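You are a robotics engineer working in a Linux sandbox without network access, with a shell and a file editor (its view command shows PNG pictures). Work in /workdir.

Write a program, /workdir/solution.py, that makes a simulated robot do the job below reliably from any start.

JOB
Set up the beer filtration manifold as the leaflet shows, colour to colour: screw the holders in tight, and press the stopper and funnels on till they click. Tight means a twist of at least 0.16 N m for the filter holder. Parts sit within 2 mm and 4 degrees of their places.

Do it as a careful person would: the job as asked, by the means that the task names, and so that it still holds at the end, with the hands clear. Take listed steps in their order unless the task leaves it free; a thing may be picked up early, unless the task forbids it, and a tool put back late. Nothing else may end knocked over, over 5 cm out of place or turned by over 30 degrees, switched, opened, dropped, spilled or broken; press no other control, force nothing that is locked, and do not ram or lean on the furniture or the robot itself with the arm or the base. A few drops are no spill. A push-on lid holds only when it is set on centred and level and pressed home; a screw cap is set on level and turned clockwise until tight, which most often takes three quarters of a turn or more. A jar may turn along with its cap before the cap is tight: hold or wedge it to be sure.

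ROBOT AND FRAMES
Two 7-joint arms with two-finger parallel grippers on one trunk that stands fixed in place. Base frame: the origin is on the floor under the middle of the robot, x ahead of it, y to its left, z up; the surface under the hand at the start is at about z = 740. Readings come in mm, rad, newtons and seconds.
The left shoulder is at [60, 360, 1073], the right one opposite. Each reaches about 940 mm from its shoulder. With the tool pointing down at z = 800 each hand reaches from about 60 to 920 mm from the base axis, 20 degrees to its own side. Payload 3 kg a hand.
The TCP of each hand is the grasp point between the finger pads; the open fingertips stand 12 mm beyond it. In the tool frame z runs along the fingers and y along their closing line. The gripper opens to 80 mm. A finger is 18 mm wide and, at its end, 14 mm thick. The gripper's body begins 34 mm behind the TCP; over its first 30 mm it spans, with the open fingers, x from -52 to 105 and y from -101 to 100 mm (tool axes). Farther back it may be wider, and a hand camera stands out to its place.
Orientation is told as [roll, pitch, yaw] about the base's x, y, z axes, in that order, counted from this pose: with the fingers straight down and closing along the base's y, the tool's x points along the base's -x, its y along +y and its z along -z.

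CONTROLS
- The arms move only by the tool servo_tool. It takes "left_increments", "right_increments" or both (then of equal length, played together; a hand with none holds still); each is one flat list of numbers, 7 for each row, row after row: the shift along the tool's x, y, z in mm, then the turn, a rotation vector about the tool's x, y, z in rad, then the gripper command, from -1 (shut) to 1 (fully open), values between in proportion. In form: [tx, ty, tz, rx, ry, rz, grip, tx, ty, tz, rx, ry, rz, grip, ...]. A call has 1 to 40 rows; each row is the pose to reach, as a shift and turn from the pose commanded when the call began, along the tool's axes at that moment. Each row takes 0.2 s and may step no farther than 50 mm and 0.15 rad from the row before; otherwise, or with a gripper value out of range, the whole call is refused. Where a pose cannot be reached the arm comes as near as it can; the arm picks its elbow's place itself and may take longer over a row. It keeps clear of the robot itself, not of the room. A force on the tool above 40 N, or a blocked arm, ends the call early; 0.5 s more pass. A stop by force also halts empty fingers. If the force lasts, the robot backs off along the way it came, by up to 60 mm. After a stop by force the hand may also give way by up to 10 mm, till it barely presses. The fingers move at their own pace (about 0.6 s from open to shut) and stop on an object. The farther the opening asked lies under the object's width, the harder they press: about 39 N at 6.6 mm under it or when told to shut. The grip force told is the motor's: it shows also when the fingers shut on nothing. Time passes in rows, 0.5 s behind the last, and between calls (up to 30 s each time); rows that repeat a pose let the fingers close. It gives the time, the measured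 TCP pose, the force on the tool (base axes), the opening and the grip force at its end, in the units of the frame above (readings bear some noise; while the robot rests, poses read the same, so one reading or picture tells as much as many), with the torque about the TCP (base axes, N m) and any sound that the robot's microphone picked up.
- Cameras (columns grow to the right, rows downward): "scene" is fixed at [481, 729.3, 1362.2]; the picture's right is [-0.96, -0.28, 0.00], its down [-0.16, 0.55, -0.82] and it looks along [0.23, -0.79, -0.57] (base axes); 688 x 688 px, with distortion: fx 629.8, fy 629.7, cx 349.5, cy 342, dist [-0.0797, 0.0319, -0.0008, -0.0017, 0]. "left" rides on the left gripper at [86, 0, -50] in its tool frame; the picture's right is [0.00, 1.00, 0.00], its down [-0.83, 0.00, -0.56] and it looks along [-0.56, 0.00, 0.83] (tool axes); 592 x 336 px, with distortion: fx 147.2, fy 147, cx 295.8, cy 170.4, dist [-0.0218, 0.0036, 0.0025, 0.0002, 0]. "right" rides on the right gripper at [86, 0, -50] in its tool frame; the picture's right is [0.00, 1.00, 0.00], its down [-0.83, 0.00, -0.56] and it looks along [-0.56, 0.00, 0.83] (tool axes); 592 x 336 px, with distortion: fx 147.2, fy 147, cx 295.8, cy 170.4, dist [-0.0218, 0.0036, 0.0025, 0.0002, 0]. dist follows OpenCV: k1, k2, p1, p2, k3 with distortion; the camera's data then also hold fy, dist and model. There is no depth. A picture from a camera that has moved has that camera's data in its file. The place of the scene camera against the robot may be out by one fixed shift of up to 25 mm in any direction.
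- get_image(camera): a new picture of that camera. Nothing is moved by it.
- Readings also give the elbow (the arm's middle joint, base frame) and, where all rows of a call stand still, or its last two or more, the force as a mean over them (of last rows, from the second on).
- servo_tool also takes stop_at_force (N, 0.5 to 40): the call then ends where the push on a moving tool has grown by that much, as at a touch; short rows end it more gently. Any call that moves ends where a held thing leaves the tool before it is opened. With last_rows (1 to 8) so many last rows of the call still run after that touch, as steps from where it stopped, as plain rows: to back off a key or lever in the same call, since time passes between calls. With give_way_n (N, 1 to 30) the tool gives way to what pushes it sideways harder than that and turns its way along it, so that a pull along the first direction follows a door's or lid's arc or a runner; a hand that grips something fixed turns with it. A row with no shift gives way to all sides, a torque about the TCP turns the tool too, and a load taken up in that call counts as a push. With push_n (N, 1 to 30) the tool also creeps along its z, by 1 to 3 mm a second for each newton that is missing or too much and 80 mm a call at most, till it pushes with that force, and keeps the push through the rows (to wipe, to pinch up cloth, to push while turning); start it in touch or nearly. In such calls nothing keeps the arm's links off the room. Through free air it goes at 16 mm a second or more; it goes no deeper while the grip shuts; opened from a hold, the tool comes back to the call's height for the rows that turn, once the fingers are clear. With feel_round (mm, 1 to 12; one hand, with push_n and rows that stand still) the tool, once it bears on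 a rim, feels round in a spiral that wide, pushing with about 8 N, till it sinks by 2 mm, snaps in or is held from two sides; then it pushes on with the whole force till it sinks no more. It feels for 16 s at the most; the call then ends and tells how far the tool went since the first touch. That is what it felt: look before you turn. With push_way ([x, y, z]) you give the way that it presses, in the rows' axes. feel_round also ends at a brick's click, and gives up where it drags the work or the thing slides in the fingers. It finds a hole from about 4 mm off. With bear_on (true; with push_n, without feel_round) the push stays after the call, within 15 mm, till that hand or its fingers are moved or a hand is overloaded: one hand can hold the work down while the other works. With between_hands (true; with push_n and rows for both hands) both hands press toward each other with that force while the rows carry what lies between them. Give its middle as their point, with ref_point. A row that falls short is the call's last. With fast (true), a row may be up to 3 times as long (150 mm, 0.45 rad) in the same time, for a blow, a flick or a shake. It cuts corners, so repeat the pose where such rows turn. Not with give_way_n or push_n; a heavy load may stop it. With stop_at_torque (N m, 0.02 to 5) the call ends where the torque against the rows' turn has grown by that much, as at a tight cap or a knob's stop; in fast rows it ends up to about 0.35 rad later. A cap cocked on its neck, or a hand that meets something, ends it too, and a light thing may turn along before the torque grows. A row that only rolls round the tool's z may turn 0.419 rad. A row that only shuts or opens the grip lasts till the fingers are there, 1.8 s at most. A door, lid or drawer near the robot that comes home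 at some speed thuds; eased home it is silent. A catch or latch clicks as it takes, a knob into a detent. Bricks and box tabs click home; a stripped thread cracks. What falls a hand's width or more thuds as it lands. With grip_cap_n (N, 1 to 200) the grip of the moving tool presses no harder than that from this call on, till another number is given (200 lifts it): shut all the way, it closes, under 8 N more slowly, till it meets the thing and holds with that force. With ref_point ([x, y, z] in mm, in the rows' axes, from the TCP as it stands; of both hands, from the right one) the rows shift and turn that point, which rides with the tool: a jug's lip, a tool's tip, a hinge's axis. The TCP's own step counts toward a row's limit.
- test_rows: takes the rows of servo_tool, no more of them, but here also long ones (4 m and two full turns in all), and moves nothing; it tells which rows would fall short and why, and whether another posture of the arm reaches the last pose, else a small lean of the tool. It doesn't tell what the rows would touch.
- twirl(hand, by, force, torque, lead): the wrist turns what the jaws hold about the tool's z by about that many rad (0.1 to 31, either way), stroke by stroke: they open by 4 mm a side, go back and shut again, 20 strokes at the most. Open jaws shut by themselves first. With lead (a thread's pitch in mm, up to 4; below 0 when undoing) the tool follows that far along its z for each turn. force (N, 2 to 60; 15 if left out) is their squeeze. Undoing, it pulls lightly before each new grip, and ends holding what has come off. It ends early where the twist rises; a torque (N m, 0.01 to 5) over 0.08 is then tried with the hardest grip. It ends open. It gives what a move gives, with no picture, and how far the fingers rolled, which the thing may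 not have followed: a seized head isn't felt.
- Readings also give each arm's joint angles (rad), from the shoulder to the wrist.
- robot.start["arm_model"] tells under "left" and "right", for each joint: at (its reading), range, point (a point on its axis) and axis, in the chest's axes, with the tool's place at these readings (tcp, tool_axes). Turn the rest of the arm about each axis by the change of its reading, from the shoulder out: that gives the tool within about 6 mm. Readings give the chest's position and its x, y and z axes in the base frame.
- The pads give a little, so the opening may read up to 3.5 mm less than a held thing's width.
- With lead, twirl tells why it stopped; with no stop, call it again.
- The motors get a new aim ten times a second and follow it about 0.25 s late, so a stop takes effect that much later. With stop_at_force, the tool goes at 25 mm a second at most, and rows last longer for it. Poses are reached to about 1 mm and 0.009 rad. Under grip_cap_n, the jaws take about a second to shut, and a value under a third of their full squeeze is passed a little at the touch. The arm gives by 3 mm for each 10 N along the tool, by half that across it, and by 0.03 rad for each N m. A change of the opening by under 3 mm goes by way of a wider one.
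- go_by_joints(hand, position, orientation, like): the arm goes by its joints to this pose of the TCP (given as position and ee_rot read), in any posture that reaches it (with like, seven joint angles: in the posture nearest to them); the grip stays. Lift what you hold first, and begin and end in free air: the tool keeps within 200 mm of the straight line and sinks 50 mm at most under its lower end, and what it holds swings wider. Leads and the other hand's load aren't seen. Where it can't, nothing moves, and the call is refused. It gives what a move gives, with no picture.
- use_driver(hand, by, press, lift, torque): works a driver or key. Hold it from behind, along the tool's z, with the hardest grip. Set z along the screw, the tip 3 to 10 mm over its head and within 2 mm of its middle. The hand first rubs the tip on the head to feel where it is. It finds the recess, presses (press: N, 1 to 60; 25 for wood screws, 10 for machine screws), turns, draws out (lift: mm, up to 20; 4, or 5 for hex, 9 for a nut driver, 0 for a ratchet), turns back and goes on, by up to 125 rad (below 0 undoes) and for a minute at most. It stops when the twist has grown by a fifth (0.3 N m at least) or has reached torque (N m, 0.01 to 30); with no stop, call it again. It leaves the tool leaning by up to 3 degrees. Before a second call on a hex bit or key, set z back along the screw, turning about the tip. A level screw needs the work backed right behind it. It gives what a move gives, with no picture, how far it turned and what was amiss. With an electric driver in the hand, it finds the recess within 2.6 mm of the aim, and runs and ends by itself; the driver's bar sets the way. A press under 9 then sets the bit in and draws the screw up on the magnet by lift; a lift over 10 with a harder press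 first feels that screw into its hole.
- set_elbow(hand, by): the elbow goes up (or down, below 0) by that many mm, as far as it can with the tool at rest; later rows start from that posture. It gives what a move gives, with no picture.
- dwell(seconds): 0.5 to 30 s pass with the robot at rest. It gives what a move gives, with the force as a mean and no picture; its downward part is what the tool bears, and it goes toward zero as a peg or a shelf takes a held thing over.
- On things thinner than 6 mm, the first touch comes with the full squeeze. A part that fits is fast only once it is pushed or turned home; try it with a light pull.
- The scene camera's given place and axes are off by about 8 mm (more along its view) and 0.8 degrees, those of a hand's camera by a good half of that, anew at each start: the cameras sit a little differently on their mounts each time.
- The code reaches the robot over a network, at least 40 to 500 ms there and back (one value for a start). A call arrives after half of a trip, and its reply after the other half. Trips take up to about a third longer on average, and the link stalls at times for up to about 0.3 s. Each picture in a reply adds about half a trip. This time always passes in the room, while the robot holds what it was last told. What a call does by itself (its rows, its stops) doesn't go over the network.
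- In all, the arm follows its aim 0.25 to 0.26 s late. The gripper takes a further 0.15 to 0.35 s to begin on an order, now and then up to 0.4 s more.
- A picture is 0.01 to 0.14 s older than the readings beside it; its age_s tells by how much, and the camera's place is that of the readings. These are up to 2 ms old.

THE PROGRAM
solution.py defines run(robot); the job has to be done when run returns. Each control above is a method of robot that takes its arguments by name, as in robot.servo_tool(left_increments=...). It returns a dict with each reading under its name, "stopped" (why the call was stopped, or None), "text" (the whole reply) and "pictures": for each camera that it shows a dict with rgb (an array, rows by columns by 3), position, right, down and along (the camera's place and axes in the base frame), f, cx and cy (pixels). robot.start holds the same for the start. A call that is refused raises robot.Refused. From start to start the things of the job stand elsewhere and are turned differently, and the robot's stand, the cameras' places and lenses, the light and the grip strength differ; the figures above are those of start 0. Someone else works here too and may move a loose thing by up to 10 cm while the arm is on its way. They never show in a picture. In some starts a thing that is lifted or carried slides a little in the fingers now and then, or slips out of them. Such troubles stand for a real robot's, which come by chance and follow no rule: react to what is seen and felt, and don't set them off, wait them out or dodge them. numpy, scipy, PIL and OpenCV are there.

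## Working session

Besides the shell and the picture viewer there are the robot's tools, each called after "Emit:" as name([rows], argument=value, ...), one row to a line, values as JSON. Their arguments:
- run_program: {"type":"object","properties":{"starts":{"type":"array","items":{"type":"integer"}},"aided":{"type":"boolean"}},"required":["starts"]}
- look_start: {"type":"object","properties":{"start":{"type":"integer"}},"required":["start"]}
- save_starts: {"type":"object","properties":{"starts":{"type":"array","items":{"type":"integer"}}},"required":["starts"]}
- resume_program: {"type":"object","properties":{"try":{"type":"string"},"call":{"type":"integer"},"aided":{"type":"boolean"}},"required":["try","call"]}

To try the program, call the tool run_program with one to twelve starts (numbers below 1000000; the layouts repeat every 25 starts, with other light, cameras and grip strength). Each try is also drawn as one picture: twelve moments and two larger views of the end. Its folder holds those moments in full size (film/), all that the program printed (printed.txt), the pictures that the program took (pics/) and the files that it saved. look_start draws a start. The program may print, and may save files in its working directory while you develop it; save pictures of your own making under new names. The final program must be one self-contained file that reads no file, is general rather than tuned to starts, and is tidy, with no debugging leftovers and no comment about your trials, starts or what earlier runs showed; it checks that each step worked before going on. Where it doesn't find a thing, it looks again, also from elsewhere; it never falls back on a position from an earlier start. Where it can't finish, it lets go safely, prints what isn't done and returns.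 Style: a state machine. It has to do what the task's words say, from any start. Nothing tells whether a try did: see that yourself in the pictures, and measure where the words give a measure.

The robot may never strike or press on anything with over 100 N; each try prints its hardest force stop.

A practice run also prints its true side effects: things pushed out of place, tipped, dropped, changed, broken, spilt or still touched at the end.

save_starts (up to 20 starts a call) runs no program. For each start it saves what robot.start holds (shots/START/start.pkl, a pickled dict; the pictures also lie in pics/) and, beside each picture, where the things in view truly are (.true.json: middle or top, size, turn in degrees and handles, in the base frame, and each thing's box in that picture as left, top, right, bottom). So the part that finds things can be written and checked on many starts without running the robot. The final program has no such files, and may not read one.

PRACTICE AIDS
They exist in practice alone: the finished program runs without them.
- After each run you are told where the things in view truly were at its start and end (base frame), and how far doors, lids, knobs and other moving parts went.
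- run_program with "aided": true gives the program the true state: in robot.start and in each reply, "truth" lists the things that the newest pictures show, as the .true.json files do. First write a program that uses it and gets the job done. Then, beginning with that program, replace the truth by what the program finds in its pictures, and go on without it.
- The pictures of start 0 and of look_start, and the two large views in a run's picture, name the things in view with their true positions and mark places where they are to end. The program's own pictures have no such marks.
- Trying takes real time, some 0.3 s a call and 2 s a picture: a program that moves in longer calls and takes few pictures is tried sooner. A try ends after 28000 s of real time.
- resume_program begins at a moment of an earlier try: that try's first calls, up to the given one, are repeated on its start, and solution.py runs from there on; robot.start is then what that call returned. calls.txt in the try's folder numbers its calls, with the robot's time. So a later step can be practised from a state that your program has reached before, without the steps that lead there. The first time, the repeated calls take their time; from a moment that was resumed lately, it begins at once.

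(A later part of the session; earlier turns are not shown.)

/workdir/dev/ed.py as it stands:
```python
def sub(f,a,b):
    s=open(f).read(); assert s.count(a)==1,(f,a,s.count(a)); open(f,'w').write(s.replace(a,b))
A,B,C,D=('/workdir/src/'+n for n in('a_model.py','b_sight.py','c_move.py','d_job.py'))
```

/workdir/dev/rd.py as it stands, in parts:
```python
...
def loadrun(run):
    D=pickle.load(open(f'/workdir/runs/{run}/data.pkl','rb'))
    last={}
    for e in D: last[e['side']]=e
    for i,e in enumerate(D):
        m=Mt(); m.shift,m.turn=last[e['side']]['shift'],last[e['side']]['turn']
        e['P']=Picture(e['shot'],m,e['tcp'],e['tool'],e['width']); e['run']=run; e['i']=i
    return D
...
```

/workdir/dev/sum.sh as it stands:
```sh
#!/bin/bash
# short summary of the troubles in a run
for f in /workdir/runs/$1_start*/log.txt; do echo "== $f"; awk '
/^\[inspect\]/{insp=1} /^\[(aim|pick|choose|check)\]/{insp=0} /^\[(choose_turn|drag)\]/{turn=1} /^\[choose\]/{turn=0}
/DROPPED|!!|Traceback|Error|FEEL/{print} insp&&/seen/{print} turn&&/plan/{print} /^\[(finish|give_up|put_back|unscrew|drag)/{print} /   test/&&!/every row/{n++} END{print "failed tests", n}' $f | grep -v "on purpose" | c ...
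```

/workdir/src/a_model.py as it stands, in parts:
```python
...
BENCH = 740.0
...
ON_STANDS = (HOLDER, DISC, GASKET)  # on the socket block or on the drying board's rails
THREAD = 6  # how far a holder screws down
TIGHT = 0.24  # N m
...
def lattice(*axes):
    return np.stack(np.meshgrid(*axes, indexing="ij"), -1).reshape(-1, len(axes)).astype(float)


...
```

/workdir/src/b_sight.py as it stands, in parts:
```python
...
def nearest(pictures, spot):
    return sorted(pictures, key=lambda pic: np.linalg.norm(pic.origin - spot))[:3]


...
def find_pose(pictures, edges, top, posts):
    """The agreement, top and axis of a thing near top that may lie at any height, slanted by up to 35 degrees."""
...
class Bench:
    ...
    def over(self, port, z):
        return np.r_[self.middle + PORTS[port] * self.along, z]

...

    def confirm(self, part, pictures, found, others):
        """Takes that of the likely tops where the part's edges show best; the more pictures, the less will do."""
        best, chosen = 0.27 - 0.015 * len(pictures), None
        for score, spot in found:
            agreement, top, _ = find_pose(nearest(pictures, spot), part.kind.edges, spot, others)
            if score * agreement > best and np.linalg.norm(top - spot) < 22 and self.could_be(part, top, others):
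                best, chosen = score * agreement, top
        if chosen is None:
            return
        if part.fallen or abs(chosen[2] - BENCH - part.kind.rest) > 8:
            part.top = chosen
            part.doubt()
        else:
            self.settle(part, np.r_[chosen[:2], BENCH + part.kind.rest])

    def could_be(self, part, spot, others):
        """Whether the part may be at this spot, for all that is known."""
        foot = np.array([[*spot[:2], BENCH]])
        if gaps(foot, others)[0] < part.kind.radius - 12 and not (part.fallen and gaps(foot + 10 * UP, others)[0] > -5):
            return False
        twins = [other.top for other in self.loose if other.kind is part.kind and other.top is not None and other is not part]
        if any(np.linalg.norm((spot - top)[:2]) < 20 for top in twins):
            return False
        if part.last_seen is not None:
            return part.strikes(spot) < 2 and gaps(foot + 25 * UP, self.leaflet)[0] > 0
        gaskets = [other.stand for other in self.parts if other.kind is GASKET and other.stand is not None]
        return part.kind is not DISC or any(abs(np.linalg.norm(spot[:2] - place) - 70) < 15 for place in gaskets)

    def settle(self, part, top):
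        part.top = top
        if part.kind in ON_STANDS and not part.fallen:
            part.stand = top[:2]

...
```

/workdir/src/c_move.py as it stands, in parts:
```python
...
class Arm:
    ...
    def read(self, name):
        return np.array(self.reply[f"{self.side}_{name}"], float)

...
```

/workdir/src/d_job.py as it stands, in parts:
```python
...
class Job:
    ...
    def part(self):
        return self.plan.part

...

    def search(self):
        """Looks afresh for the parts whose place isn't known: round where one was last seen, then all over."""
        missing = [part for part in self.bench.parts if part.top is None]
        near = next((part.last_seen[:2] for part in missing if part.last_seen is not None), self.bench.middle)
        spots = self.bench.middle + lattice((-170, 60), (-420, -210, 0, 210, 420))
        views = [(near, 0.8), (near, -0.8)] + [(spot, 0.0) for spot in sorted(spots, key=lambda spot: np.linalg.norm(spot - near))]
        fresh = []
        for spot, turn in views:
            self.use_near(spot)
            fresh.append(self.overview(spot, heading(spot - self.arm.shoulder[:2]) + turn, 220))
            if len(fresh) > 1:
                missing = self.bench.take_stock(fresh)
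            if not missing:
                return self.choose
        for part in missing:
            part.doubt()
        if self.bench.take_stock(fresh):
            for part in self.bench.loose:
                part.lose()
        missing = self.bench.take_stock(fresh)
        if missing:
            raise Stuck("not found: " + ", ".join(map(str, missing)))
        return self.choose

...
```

Emit:
run_program(starts=[18,2,16,9], aided=true)

```text
start 18: the program ran to its end; ended at 917 s after 380 calls; force stops 0; side effects: none; picture: runs/035_start18/film.png
truly, at the start (base frame, mm): sintered disc middle [597.0, -309.0, 757.0], turned -115.0 degrees; gasket ring middle [534.0, -280.0, 755.0], turned -115.0 degrees; funnel lid middle [473.0, -20.0, 752.0], turned -179.0 degrees; sintered disc middle [562.0, -385.0, 757.0], turned -115.0 degrees; gasket ring middle [498.0, -356.0, 755.0], turned -115.0 degrees; funnel lid middle [434.0, -109.0, 752.0], turned -151.0 degrees; filter holder middle [638.0, 374.0, 769.0], turned -77.0 degrees; filter funnel middle [406.0, 229.0, 779.0], turned 20.0 degrees; filter holder middle [659.0, 286.0, 769.0], turned -77.0 degrees; filter funnel middle [705.0, 143.0, 779.0], turned -45.0 degrees; rubber stopper middle [529.0, 178.0, 755.0], turned -16.0 degrees; drying board middle [548.0, -332.0, 746.0], turned -115.0 degrees; socket block middle [648.0, 330.0, 752.0], turned -77.0 degrees
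truly, at the end (base frame, mm): sintered disc middle [597.0, -309.0, 757.0], turned -115.0 degrees; gasket ring middle [534.0, -280.0, 755.0], turned -115.0 degrees; funnel lid middle [473.0, -20.0, 752.0], turned -179.0 degrees; sintered disc middle [562.0, -385.0, 757.0], turned -115.0 degrees; gasket ring middle [498.0, -356.0, 755.0], turned -115.0 degrees; funnel lid middle [434.0, -109.0, 752.0], turned -151.0 degrees; filter holder middle [610.0, 85.0, 817.0], turned -81.0 degrees; filter funnel middle [610.0, 85.0, 872.0], turned 21.0 degrees; filter holder middle [610.0, -105.0, 817.0], turned -91.0 degrees; filter funnel middle [610.0, -105.0, 872.0], turned -63.0 degrees; rubber stopper middle [610.0, -10.0, 813.0], turned -34.0 degrees; air filter middle [465.0, 595.0, 769.0], turned -90.0 degrees; hose plug middle [406.0, -708.0, 748.0], turned 0.0 degrees; stirrer motor middle [580.0, 620.0, 778.0], turned -90.0 degrees; peg board middle [465.0, 720.0, 749.0], turned -90.0 degrees; hose plug middle [466.0, -748.0, 748.0], turned 0.0 degrees
lift: dropped on purpose
The manifold is set up.

start 2: the program ran to its end; ended at 1829 s after 697 calls; force stops 0; side effects: none; picture: runs/035_start2/film.png
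truly, at the start (base frame, mm): sintered disc middle [830.0, -245.0, 757.0], turned -121.0 degrees; gasket ring middle [770.0, -209.0, 755.0], turned -121.0 degrees; funnel lid middle [600.0, 114.0, 752.0], turned -101.0 degrees; sintered disc middle [786.0, -317.0, 757.0], turned -121.0 degrees; gasket ring middle [726.0, -280.0, 755.0], turned -121.0 degrees; funnel lid middle [514.0, -241.0, 752.0], turned -65.0 degrees; filter holder middle [673.0, 408.0, 769.0], turned -69.0 degrees; filter funnel middle [496.0, 3.0, 779.0], turned 57.0 degrees; filter holder middle [705.0, 324.0, 769.0], turned -69.0 degrees; filter funnel middle [752.0, -3.0, 779.0], turned -54.0 degrees; rubber stopper middle [444.0, 81.0, 755.0], turned 97.0 degrees; socket block middle [689.0, 366.0, 752.0], turned -69.0 degrees; drying board middle [778.0, -263.0, 746.0], turned -121.0 degrees; air filter middle [515.0, 645.0, 769.0], turned -90.0 degrees; stirrer motor middle [630.0, 670.0, 778.0], turned -90.0 degrees; sparger tube middle [735.0, 695.0, 829.0], turned -90.0 degrees
truly, at the end (base frame, mm): sintered disc middle [830.0, -245.0, 757.0], turned -121.0 degrees; gasket ring middle [770.0, -209.0, 755.0], turned -121.0 degrees; funnel lid middle [600.0, 114.0, 752.0], turned -101.0 degrees; sintered disc middle [786.0, -317.0, 757.0], turned -121.0 degrees; gasket ring middle [726.0, -280.0, 755.0], turned -121.0 degrees; funnel lid middle [514.0, -241.0, 752.0], turned -65.0 degrees; filter holder middle [660.0, 135.0, 817.0], turned -70.0 degrees; filter funnel middle [660.0, 135.0, 872.0], turned 66.0 degrees; filter holder middle [660.0, -55.0, 817.0], turned -82.0 degrees; filter funnel middle [744.0, 97.0, 768.0], turned 0.0 degrees; rubber stopper middle [660.0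, 40.0, 813.0], turned 97.0 degrees; air filter middle [515.0, 645.0, 769.0], turned -90.0 degrees; hose plug middle [456.0, -658.0, 748.0], turned 0.0 degrees; hose plug middle [516.0, -698.0, 748.0], turned 0.0 degrees; stirrer motor middle [630.0, 670.0, 778.0], turned -90.0 degrees; peg board middle [515.0, 770.0, 749.0], turned -90.0 degrees
lift: dropped on purpose
inspect: the lid can't be made out
inspect: the lid can't be made out
inspect: the lid can't be made out
inspect: the lid can't be made out
inspect: the lid can't be made out
inspect: the lid can't be made out
inspect: the lid can't be made out
inspect: the lid can't be made out
inspect: the lid can't be made out
inspect: the lid can't be made out
inspect: the lid can't be made out
Not done: funnel at the red port, lid at the blue port, lid at the red port

start 16: the program ran to its end; ended at 1388 s after 662 calls; force stops 0; side effects: none; picture: runs/035_start16/film.png
truly, at the start (base frame, mm): sintered disc middle [643.0, -236.0, 757.0], turned -79.0 degrees; gasket ring middle [574.0, -250.0, 755.0], turned -79.0 degrees; funnel lid middle [386.0, 92.0, 752.0], turned 66.0 degrees; sintered disc middle [659.0, -319.0, 757.0], turned -79.0 degrees; gasket ring middle [590.0, -333.0, 755.0], turned -79.0 degrees; funnel lid middle [501.0, 105.0, 752.0], turned -137.0 degrees; filter holder middle [642.0, 332.0, 769.0], turned -77.0 degrees; filter funnel middle [360.0, 328.0, 779.0], turned 162.0 degrees; filter holder middle [661.0, 244.0, 769.0], turned -77.0 degrees; filter funnel middle [660.0, 62.0, 779.0], turned -169.0 degrees; rubber stopper middle [671.0, -55.0, 755.0], turned 102.0 degrees; drying board middle [617.0, -285.0, 746.0], turned -79.0 degrees;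 socket block middle [651.0, 288.0, 752.0], turned -77.0 degrees; manifold leaflet middle [840.0, 12.0, 873.0], turned -87.0 degrees
truly, at the end (base frame, mm): sintered disc middle [643.0, -236.0, 757.0], turned -79.0 degrees; gasket ring middle [574.0, -250.0, 755.0], turned -79.0 degrees; funnel lid middle [386.0, 92.0, 752.0], turned 66.0 degrees; sintered disc middle [659.0, -319.0, 757.0], turned -79.0 degrees; gasket ring middle [590.0, -333.0, 755.0], turned -79.0 degrees; funnel lid middle [501.0, 105.0, 752.0], turned -137.0 degrees; filter holder middle [560.0, 135.0, 817.0], turned -80.0 degrees; filter funnel middle [560.0, 135.0, 872.0], turned 164.0 degrees; filter holder middle [560.0, -55.0, 817.0], turned -79.0 degrees; filter funnel middle [560.0, -55.0, 872.0], turned -163.0 degrees; rubber stopper middle [560.0, 40.0, 813.0], turned 84.0 degrees; air filter middle [415.0, 645.0, 769.0], turned -90.0 degrees; hose plug middle [356.0, -658.0, 748.0], turned 0.0 degrees; air filter middle [415.0, 700.0, 769.0], turned -90.0 degrees; stirrer motor middle [530.0, 670.0, 778.0], turned -90.0 degrees; hose plug middle [416.0, -698.0, 748.0], turned 0.0 degrees
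carry: the left arm was stopped: stopped in row 18 (left hand): the held thing left the tool; the commanded pose is now the measured one
aim: the red funnel isn't where it was
lift: dropped on purpose
inspect: the lid can't be made out
The manifold is set up.

start 9: the program ran to its end; ended at 1287 s after 604 calls; force stops 0; side effects: none; picture: runs/035_start9/film.png
truly, at the start (base frame, mm): sintered disc middle [622.0, -308.0, 757.0], turned -71.0 degrees; gasket ring middle [556.0, -331.0, 755.0], turned -71.0 degrees; funnel lid middle [614.0, -37.0, 752.0], turned 17.0 degrees; sintered disc middle [650.0, -387.0, 757.0], turned -71.0 degrees; gasket ring middle [584.0, -410.0, 755.0], turned -71.0 degrees; funnel lid middle [412.0, -384.0, 752.0], turned -146.0 degrees; filter holder middle [608.0, 249.0, 769.0], turned -98.0 degrees; filter funnel middle [457.0, 319.0, 779.0], turned 35.0 degrees; filter holder middle [595.0, 160.0, 769.0], turned -98.0 degrees; filter funnel middle [509.0, 113.0, 780.0], turned 9.0 degrees; rubber stopper middle [386.0, -73.0, 755.0], turned -20.0 degrees; socket block middle [601.0, 205.0, 752.0], turned -98.0 degrees; drying board middle [603.0, -359.0, 746.0], turned -71.0 degrees; manifold leaflet middle [820.0, -33.0, 873.0], turned -93.0 degrees
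truly, at the end (base frame, mm): sintered disc middle [622.0, -308.0, 757.0], turned -71.0 degrees; gasket ring middle [556.0, -331.0, 755.0], turned -71.0 degrees; sintered disc middle [650.0, -387.0, 757.0], turned -71.0 degrees; gasket ring middle [584.0, -410.0, 755.0], turned -71.0 degrees; funnel lid middle [412.0, -384.0, 752.0], turned -146.0 degrees; filter funnel middle [560.0, 35.0, 872.0], turned 17.0 degrees; filter holder middle [560.0, -155.0, 817.0], turned -125.0 degrees; filter funnel middle [560.0, -155.0, 872.0], turned 47.0 degrees; rubber stopper middle [560.0, -60.0, 813.0], turned -17.0 degrees; air filter middle [415.0, 545.0, 769.0], turned -90.0 degrees; stirrer motor middle [530.0, 570.0, 778.0], turned -90.0 degrees; peg board middle [415.0, 670.0, 749.0], turned -90.0 degrees; sparger tube middle [635.0, 595.0, 829.0], turned -90.0 degrees; temperature probe middle [635.0, 645.0, 829.0], turned -90.0 degrees; hose plug middle [356.0, -758.0, 748.0], turned 0.0 degrees; probe rack middle [635.0, 670.0, 801.0], turned -90.0 degrees
carry: the right arm was stopped: stopped in row 10 (right hand): the held thing left the tool; the commanded pose is now the measured one
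lift: dropped on purpose
The manifold is set up.
```

```bash
cd /workdir; dev/sum.sh 035 175 | sed 's/true-d.*tilt/tilt/; s/ cd \[.*//' | grep -v "^\[drag" | cut -c1-150
```

```text
== /workdir/runs/035_start16/log.txt
   !! Trouble the left arm was stopped: stopped in row 18 (left hand): the held thing left the tool; the commanded pose is now the measured one
   seen blue funnel 0.77 at [469.3 219.3 818.1] [[0.0, 0.0, 1.0]] tilt 0 [470.0, 219.0, 779.0]
   !! Trouble the red funnel isn't where it was
   DROPPED red funnel Pose(position=array([649.1, 106.1, 835. ]), yaw=-1.57, tilt=0.8)
   seen red funnel 0.86 at [662.   33.1 769.2] [[0.08, -1.0, 0.02]] tilt 91 [660.0, 72.0, 768.0]
   !! Trouble the lid can't be made out
   seen lid 0.00 at [ 645.1 -229.4  751.5] [[-0.2, -0.36, 0.91]] tilt 0 [501.0, 105.0, 752.0]
   seen lid 0.92 at [500.8 105.6 765. ] [[0.0, 0.0, 1.0]] tilt 0 [501.0, 105.0, 752.0]
   plan red funnel left c3.5 pick [659.4  64.1 808.7] y-0.16 t0.00 place [659.4  -5.9 808.7] y-0.16 t0.00
   seen red funnel 0.83 at [666.  -23.  767.3] [[0.07, -1.0, -0.01]] tilt 91 [664.0, 15.0, 767.0]
   plan red funnel right c3.5 pick [663.9   8.1 807.6] y0.31 t0.00 place [663.9 -61.9 807.6] y0.31 t0.00
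   seen red funnel 0.82 at [665.7 -82.5 769. ] [[0.01, -1.0, 0.01]] tilt 91 [665.0, -44.0, 767.0]
   plan red funnel right c3.0 pick [665.5 -51.3 808.6] y0.31 t0.00 place [665.5 -96.3 808.6] y0.31 t0.00
   seen red funnel 0.80 at [ 664.5 -119.1  768.3] [[0.02, -1.0, 0.0]] tilt 91 [664.0, -81.0, 767.0]
   plan red funnel right c29.8 pick [ 664.2 -103.3  772. ] y1.59 t-0.30 place [ 383.5 -140.4  772. ] y3.14 t-0.30
   seen red funnel 0.80 at [ 399.5 -139.9  768.1] [[1.0, 0.0, 0.0]] tilt 91 [361.0, -139.0, 767.0]
   plan red funnel left c30.5 pick [ 385.3 -139.9  770.9] y0.00 t0.77 place [ 427.8 -168.9  803.8] y-0.47 t-0.80
   seen red funnel 0.75 at [ 430.7 -170.4  818.4] [[0.0, 0.0, 1.0]] tilt 0 [431.0, -170.0, 779.0]
[finish] t1384 #661 red funnel red right
failed tests 54
== /workdir/runs/035_start18/log.txt
   DROPPED red funnel Pose(position=array([689.2, -38.8, 835. ]), yaw=-1.57, tilt=-0.8)
   seen red funnel 0.87 at [676.   39.2 768.2] [[-0.04, 1.0, 0.0]] tilt 91 [678.0, 1.0, 768.0]
   plan red funnel right c15.3 pick [676.7   9.1 810.3] y2.04 t-0.30 place [694.8  76.7 810.3] y2.04 t-0.30
   seen red funnel 0.80 at [694.7 102.6 769.2] [[-0.08, 1.0, 0.01]] tilt 91 [699.0, 65.0, 767.0]
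   plan red funnel left c9.9 pick [697.1  71.5 808.8] y-2.67 t0.00 place [732.1 132.1 808.8] y-2.67 t0.00
   seen red funnel 0.83 at [732.1 158.4 768. ] [[-0.03, 1.0, -0.0]] tilt 91 [734.0, 120.0, 767.0]
   plan red funnel left c55.5 pick [732.6 142.8 771.7] y-1.54 t-0.37 place [484.1 199.5 802.4] y-0.16 t1.20
   seen red funnel 0.69 at [478.  199.3 818.6] [[0.0, 0.0, 1.0]] tilt 0 [478.0, 199.0, 779.0]
[finish] t912 #379 red funnel red left
failed tests 
== /workdir/runs/035_start2/log.txt
   DROPPED red funnel Pose(position=array([733.6, 104.5, 835. ]), yaw=1.57, tilt=-0.8)
   seen red funnel 0.87 at [744.3  58.2 768.8] [[0.03, -1.0, 0.01]] tilt 91 [744.0, 97.0, 768.0]
   !! Trouble the lid can't be made out
   seen lid 0.17 at [ 767.8 -193.3  764. ] [[-0.05, 0.15, 0.99]] tilt 0 [514.0, -241.0, 752.0]
   !! Trouble the lid can't be made out
   seen lid 0.00 at [ 768.3 -197.1  760.1] [[0.0, -0.0, 1.0]] tilt 0 [514.0, -241.0, 752.0]
   !! Trouble the lid can't be made out
   seen lid 0.00 at [ 807.  -223.3  755.1] [[0.32, -0.45, 0.83]] tilt 0 [514.0, -241.0, 752.0]
   !! Trouble the lid can't be made out
   seen lid 0.00 at [ 713.1 -285.6  761.8] [[-0.0, 0.0, 1.0]] tilt 0 [514.0, -241.0, 752.0]
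   !! Trouble the lid can't be made out
   seen lid 0.00 at [ 749.8 -302.   746.1] [[0.06, 0.4, 0.91]] tilt 0 [514.0, -241.0, 752.0]
   !! Trouble the lid can't be made out
   seen lid 0.00 at [ 785.1 -331.   761.5] [[-0.0, -0.0, 1.0]] tilt 0 [514.0, -241.0, 752.0]
   !! Trouble the lid can't be made out
   seen lid 0.00 at [ 836.1 -242.9  753.4] [[-0.36, -0.16, 0.92]] tilt 0 [514.0, -241.0, 752.0]
   !! Trouble the lid can't be made out
   seen lid 0.00 at [ 839.1 -240.2  758.9] [[-0.17, 0.0, 0.99]] tilt 0 [514.0, -241.0, 752.0]
   !! Trouble the lid can't be made out
   seen lid 0.13 at [ 702.5 -286.5  770.2] [[-0.47, 0.04, 0.88]] tilt 0 [514.0, -241.0, 752.0]
   !! Trouble the lid can't be made out
   seen lid 0.22 at [ 787.1 -334.9  765.6] [[0.05, -0.26, 0.96]] tilt 0 [514.0, -241.0, 752.0]
   !! Trouble the lid can't be made out
   seen lid 0.13 at [ 755.1 -322.8  770.3] [[-0.29, -0.33, 0.9]] tilt 0 [514.0, -241.0, 752.0]
   seen lid 0.93 at [599.6 113.  766.1] [[0.0, 0.0, 1.0]] tilt 0 [600.0, 114.0, 752.0]
   plan red funnel left c19.7 pick [742.3  88.8 810.6] y-2.67 t-0.30 place [742.3 158.8 810.6] y-2.67 t-0.30
[give_up] t1818 #695 red funnel  right
failed tests 
== /workdir/runs/035_start9/log.txt
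   !! Trouble the right arm was stopped: stopped in row 10 (right hand): the held thing left the tool; the commanded pose is now the measured one
   seen stopper 0.86 at [383.2 -74.8 769.3] [[0.0, 0.0, 1.0]] tilt 0 [383.0, -75.0, 755.0]
   DROPPED red funnel Pose(position=array([ 626.5, -112.8,  835. ]), yaw=-1.57, tilt=-0.8)
   seen red funnel 0.80 at [654.1 -66.2 766.9] [[0.06, 1.0, -0.02]] tilt 91 [652.0, -104.0, 768.0]
   plan red funnel right c3.1 pick [652.2 -97.3 807.5] y0.16 t0.00 place [673.9 -84.8 807.5] y0.16 t0.00
   seen red funnel 0.82 at [669.8 -53.2 768.7] [[0.04, 1.0, 0.01]] tilt 91 [669.0, -91.0, 767.0]
   plan red funnel right c3.2 pick [668.4 -84.4 808.4] y0.16 t0.00 place [ 655.9 -106.   808.4] y0.16 t0.00
   seen red funnel 0.81 at [659.9 -71.9 767. ] [[0.09, 1.0, -0.02]] tilt 91 [656.0, -109.0, 767.0]
   plan red funnel right c3.0 pick [ 657.  -102.9  807.5] y0.16 t0.00 place [669.5 -81.3 807.5] y0.16 t0.00
   seen red funnel 0.84 at [666.6 -54.4 767.2] [[0.02, 1.0, -0.01]] tilt 91 [666.0, -93.0, 767.0]
   plan red funnel right c3.2 pick [666.1 -85.6 807.6] y0.16 t0.00 place [666.1 -15.6 807.6] y0.16 t0.00
   seen red funnel 0.80 at [673.6   0.6 768.4] [[0.04, 1.0, 0.0]] tilt 91 [673.0, -38.0, 767.0]
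   plan red funnel right c9.9 pick [672.4 -30.5 808.2] y2.36 t0.00 place [672.4  39.5 808.2] y2.36 t0.00
   seen red funnel 0.79 at [675.1  59.8 767.4] [[0.01, 1.0, -0.01]] tilt 91 [675.0, 23.0, 767.0]
   plan red funnel left c9.3 pick [674.9  28.6 807.7] y-2.36 t0.00 place [652.4  67.5 807.7] y-2.36 t0.00
   seen red funnel 0.84 at [658.   95.4 767.8] [[0.0, 1.0, -0.0]] tilt 91 [658.0, 57.0, 767.0]
   plan red funnel left c56.9 pick [657.9  79.8 771.6] y-1.57 t-0.37 place [434.3 209.7 802.4] y-0.16 t1.20
   seen red funnel 0.76 at [429.2 209.9 818.1] [[0.0, 0.0, 1.0]] tilt 0 [429.0, 210.0, 779.0]
[finish] t1282 #603 red funnel red left
failed tests 
```

```bash
cd /workdir/dev; cat > e4.py <<'EOF'
from ed import *
s=open(B).read()
a=s.index('    def confirm(self'); b=s.index('    def could_be(self')
s=s[:a]+'''    def confirm(self, part, pictures, found, others):
        """Takes that of the likely tops where the part's edges show best; the more pictures, the less will do."""
        best, chosen = PLAIN_MATCH[part.kind.name] * (1.1 - 0.06 * len(pictures)), None
        for score, spot in found:
            agreement, top, _ = find_pose(nearest(pictures, spot), part.kind.edges, spot, others)
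            match = score * agreement - np.linalg.norm((top - part.last_seen)[:2]) / 3000
            if match > best and np.linalg.norm(top - spot) < 22 and self.could_be(part, top, others):
                best, chosen = match, top
        if chosen is None:
            return
        if part.fallen or abs(chosen[2] - BENCH - part.kind.rest) > 8:
            part.top, part.axis, part.fallen = chosen, None, True
        else:
            self.settle(part, np.r_[chosen[:2], BENCH + part.kind.rest])

'''+s[b:]
open(B,'w').write(s)
sub(A,'''THREAD = 6''','''PLAIN_MATCH = {"disc": 0.25, "gasket": 0.28, "lid": 0.5}  # a match this good leaves no doubt
THREAD = 6''')
s=open(D).read()
a=s.index('    def search(self'); b=s.index('        fresh = []')
s=s[:a]+'''    def search(self):
        """Looks afresh for the parts whose place isn't known: round where each was last seen, then all over."""
        missing = [part for part in self.bench.parts if part.top is None]
        clues = [part.last_seen[:2] for part in missing if part.last_seen is not None] or [self.bench.middle]
        clues = [clue for k, clue in enumerate(clues) if all(np.linalg.norm(clue - c) > 100 for c in clues[:k])][:2]
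        spots = self.bench.middle + lattice((-170, 60), (-420, -210, 0, 210, 420))
        views = list(product(clues, (0.8, -0.8)))
        views += [(spot, 0.0) for spot in sorted(spots, key=lambda spot: np.linalg.norm(spot - clues[0]))]
'''+s[b:]
open(D,'w').write(s)
EOF
python e4.py; cat > s3.py <<'EOF'
from rd import *
D=loadrun('035_start2'); print([(e['i'],e['state']) for e in D[:12]])
EOF
OMP_NUM_THREADS=1 python s3.py; grep -v "^      #" ../runs/035_start2/log.txt | awk '/DROPPED/{f=1} f' | cut -c1-260 | head -8;  grep -v "^      #" ../runs/035_start16/log.txt | awk '/left the tool/{f=1} f' | cut -c1-260 | head -34 | grep -v "^\[" 
```

```text
[(0, 'inspect'), (1, 'search'), (2, 'search'), (3, 'search'), (4, 'search'), (5, 'search'), (6, 'inspect'), (7, 'inspect'), (8, 'inspect'), (9, 'search'), (10, 'search'), (11, 'search')]
   DROPPED red funnel Pose(position=array([733.6, 104.5, 835. ]), yaw=1.57, tilt=-0.8)
[recover] t589 #218 red funnel red right
[choose] t594 #221 red funnel red right
[search] t594 #221 red funnel red right
   middle [660.08, 40.27] -0.01 [('disc', array([ 828.4, -244.7,  760.5])), ('disc', array([ 786. , -316.2,  760.5])), ('gasket', array([ 769.2, -208.5,  758. ])), ('gasket', array([ 725.8, -279.9,  758. ])), ('red funnel', array([743.1, 127.4, 796.1])), ('lid
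   cpu 70.7
[choose] t739 #274 red funnel red right
[inspect] t739 #274 red funnel red right
   !! Trouble the left arm was stopped: stopped in row 18 (left hand): the held thing left the tool; the commanded pose is now the measured one
   middle [559.81, 40.11] 0.26 [('disc', array([ 640. , -231.9,  760.5])), ('disc', array([ 656. , -315.9,  760.5])), ('gasket', array([ 592. , -331.9,  758. ])), ('gasket', array([ 572. , -247.9,  758. ])), ('blue funnel', array([468. , 220.1, 818. ])), ('red
   cpu 31.0
   seen blue funnel 0.77 at [469.3 219.3 818.1] [[0.0, 0.0, 1.0]] true-d [ 0.7 -0.3] top-d -0.1 tilt 0 [470.0, 219.0, 779.0] cd [-0.7  0.3  0.1]
   cpu 4.8
   plan blue funnel left c1.6 pick [469.3 219.3 813.1] y-0.16 t0.00 place [559.6 135.1 906. ] y-0.16 t0.00
   seen blue funnel 0.68 at [469.5 219.3 818.1]  true-d [ 0.5 -0.3] top-d -0.1 tilt 0 [470.0, 219.0, 779.0] cd [-0.5  0.3  0.1]
   plan blue funnel left c1.6 pick [469.5 219.3 813.1] y-0.16 t0.00 place [559.6 135.1 906. ] y-0.16 t0.00
   seen blue funnel 0.66 at [469.9 219.3 818.1]  true-d [ 0.1 -0.3] top-d -0.1 tilt 0 [470.0, 219.0, 779.0] cd [-0.1  0.3  0.1]
   pat blue funnel 0.5 true-d [ 0.4 -0.1] top-d 0.0 tilt 0
   plan red funnel left c3.3 pick [660.   64.1 813. ] y-0.16 t0.00 place [560.1 -54.9 906. ] y-0.31 t0.00
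   !! Trouble the red funnel isn't where it was
   seen red funnel 0.07 at [664.2  76.7 818. ]  true-d [ 1.8 63.3] top-d 0.0 tilt 0 [666.0, 140.0, 779.0] cd [ -1.8 -63.3   0. ]
   middle [559.81, 40.11] 0.26 [('disc', array([ 640. , -231.9,  760.5])), ('disc', array([ 656. , -315.9,  760.5])), ('gasket', array([ 592. , -331.9,  758. ])), ('gasket', array([ 572. , -247.9,  758. ])), ('red funnel', array([668. , 140.1, 818. ])), ('lid'
   plan red funnel left c3.2 pick [668.  140.1 813. ] y-0.47 t0.00 place [560.1 -54.9 906. ] y-0.31 t0.00
```

```bash
cd /workdir && ls && ls dev src runs | head -150 && wc -l src/*.py && cat dev/build.sh
```

```text
dev
pics
runs
shots
solution.py
src
start0
dev:
a.png
b.png
ba.py
build.sh
c.png
cam.py
collector.py
ds.py
e1.py
e2.py
e3.py
e3b.py
e4.py
ed.py
exphead.py
f1.py
f2.py
f3.py
f4.py
final_v1.py
g1.py
g2.py
g3.py
g4.py
g5.py
layouts.py
lib0.py
lib1.py
mont.py
mounts.pkl
p1.py
p_cur.py
p_dragtest.py
p_drop.py
p_fall.py
p_lie.py
p_reach.py
rd.py
s1.py
s2.py
s3.py
seat.py
src_v2
src_v3
src_v4
src_v5
stat.py
sum.sh
t1.py
t10.py
t11.py
t2.py
t3.py
t4.py
t5.py
t6.py
t7.py
t8.py
t9.py
tail.py
u1.py
u2.py
u3.py
v1.py
v2.py
v3.py
v4.py
v5.py

runs:
003_start2
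004_start0
005_start0
006_start1
007_start0
008_start0
009_start0
010_start0
011_start100
011_start101
011_start102
011_start105
011_start106
011_start108
011_start111
011_start113
011_start117
011_start118
011_start119
011_start123
012_start0
013_start1
013_start2
013_start3
013_start4
013_start5
013_start6
013_start7
013_start9
014_start10
014_start11
014_start12
014_start13
014_start14
014_start15
014_start16
014_start18
014_start19
014_start20
014_start21
014_start22
015_start22
016_start21
017_start10
017_start17
017_start8
018_start1
018_start2
018_start3
018_start4
018_start6
018_start7
019_start11
019_start12
019_start14
019_start15
019_start16
019_start18
020_start0
021_start3
021_start4
022_start3
022_start4
022_start5
023_start3
023_start4
023_start5
024_start3
024_start4
024_start5
025_start1
025_start10
025_start11
025_start12
025_start15
025_start16
025_start21
025_start9
026_start13
  243 src/a_model.py
  475 src/b_sight.py
  298 src/c_move.py
  505 src/d_job.py
 1521 total
#!/bin/bash
# usage: build.sh [final] [extra patch file]
cd /workdir
{ cat src/a_model.py; echo; cat src/b_sight.py; echo; echo; cat src/c_move.py; echo; echo; cat src/d_job.py; } > solution.py
[ "$1" = final ] && sed -i '/self.seen = /d' solution.py
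if [ "$1" != final ]; then
  echo "STATES_FOR_LOG='survey calibrate search choose aim pick lift carry inspect insert screw check recover give_up finish set_down unscrew choose_turn put_back drag'.split()" >> solution.py
  cat dev/tail.py >> solution.py
  [ -n "$2" ] && cat "$2" >> solution.py
fi
python -c "import ast;ast.parse(open('solution.py').read())" && wc -l solution.py
```

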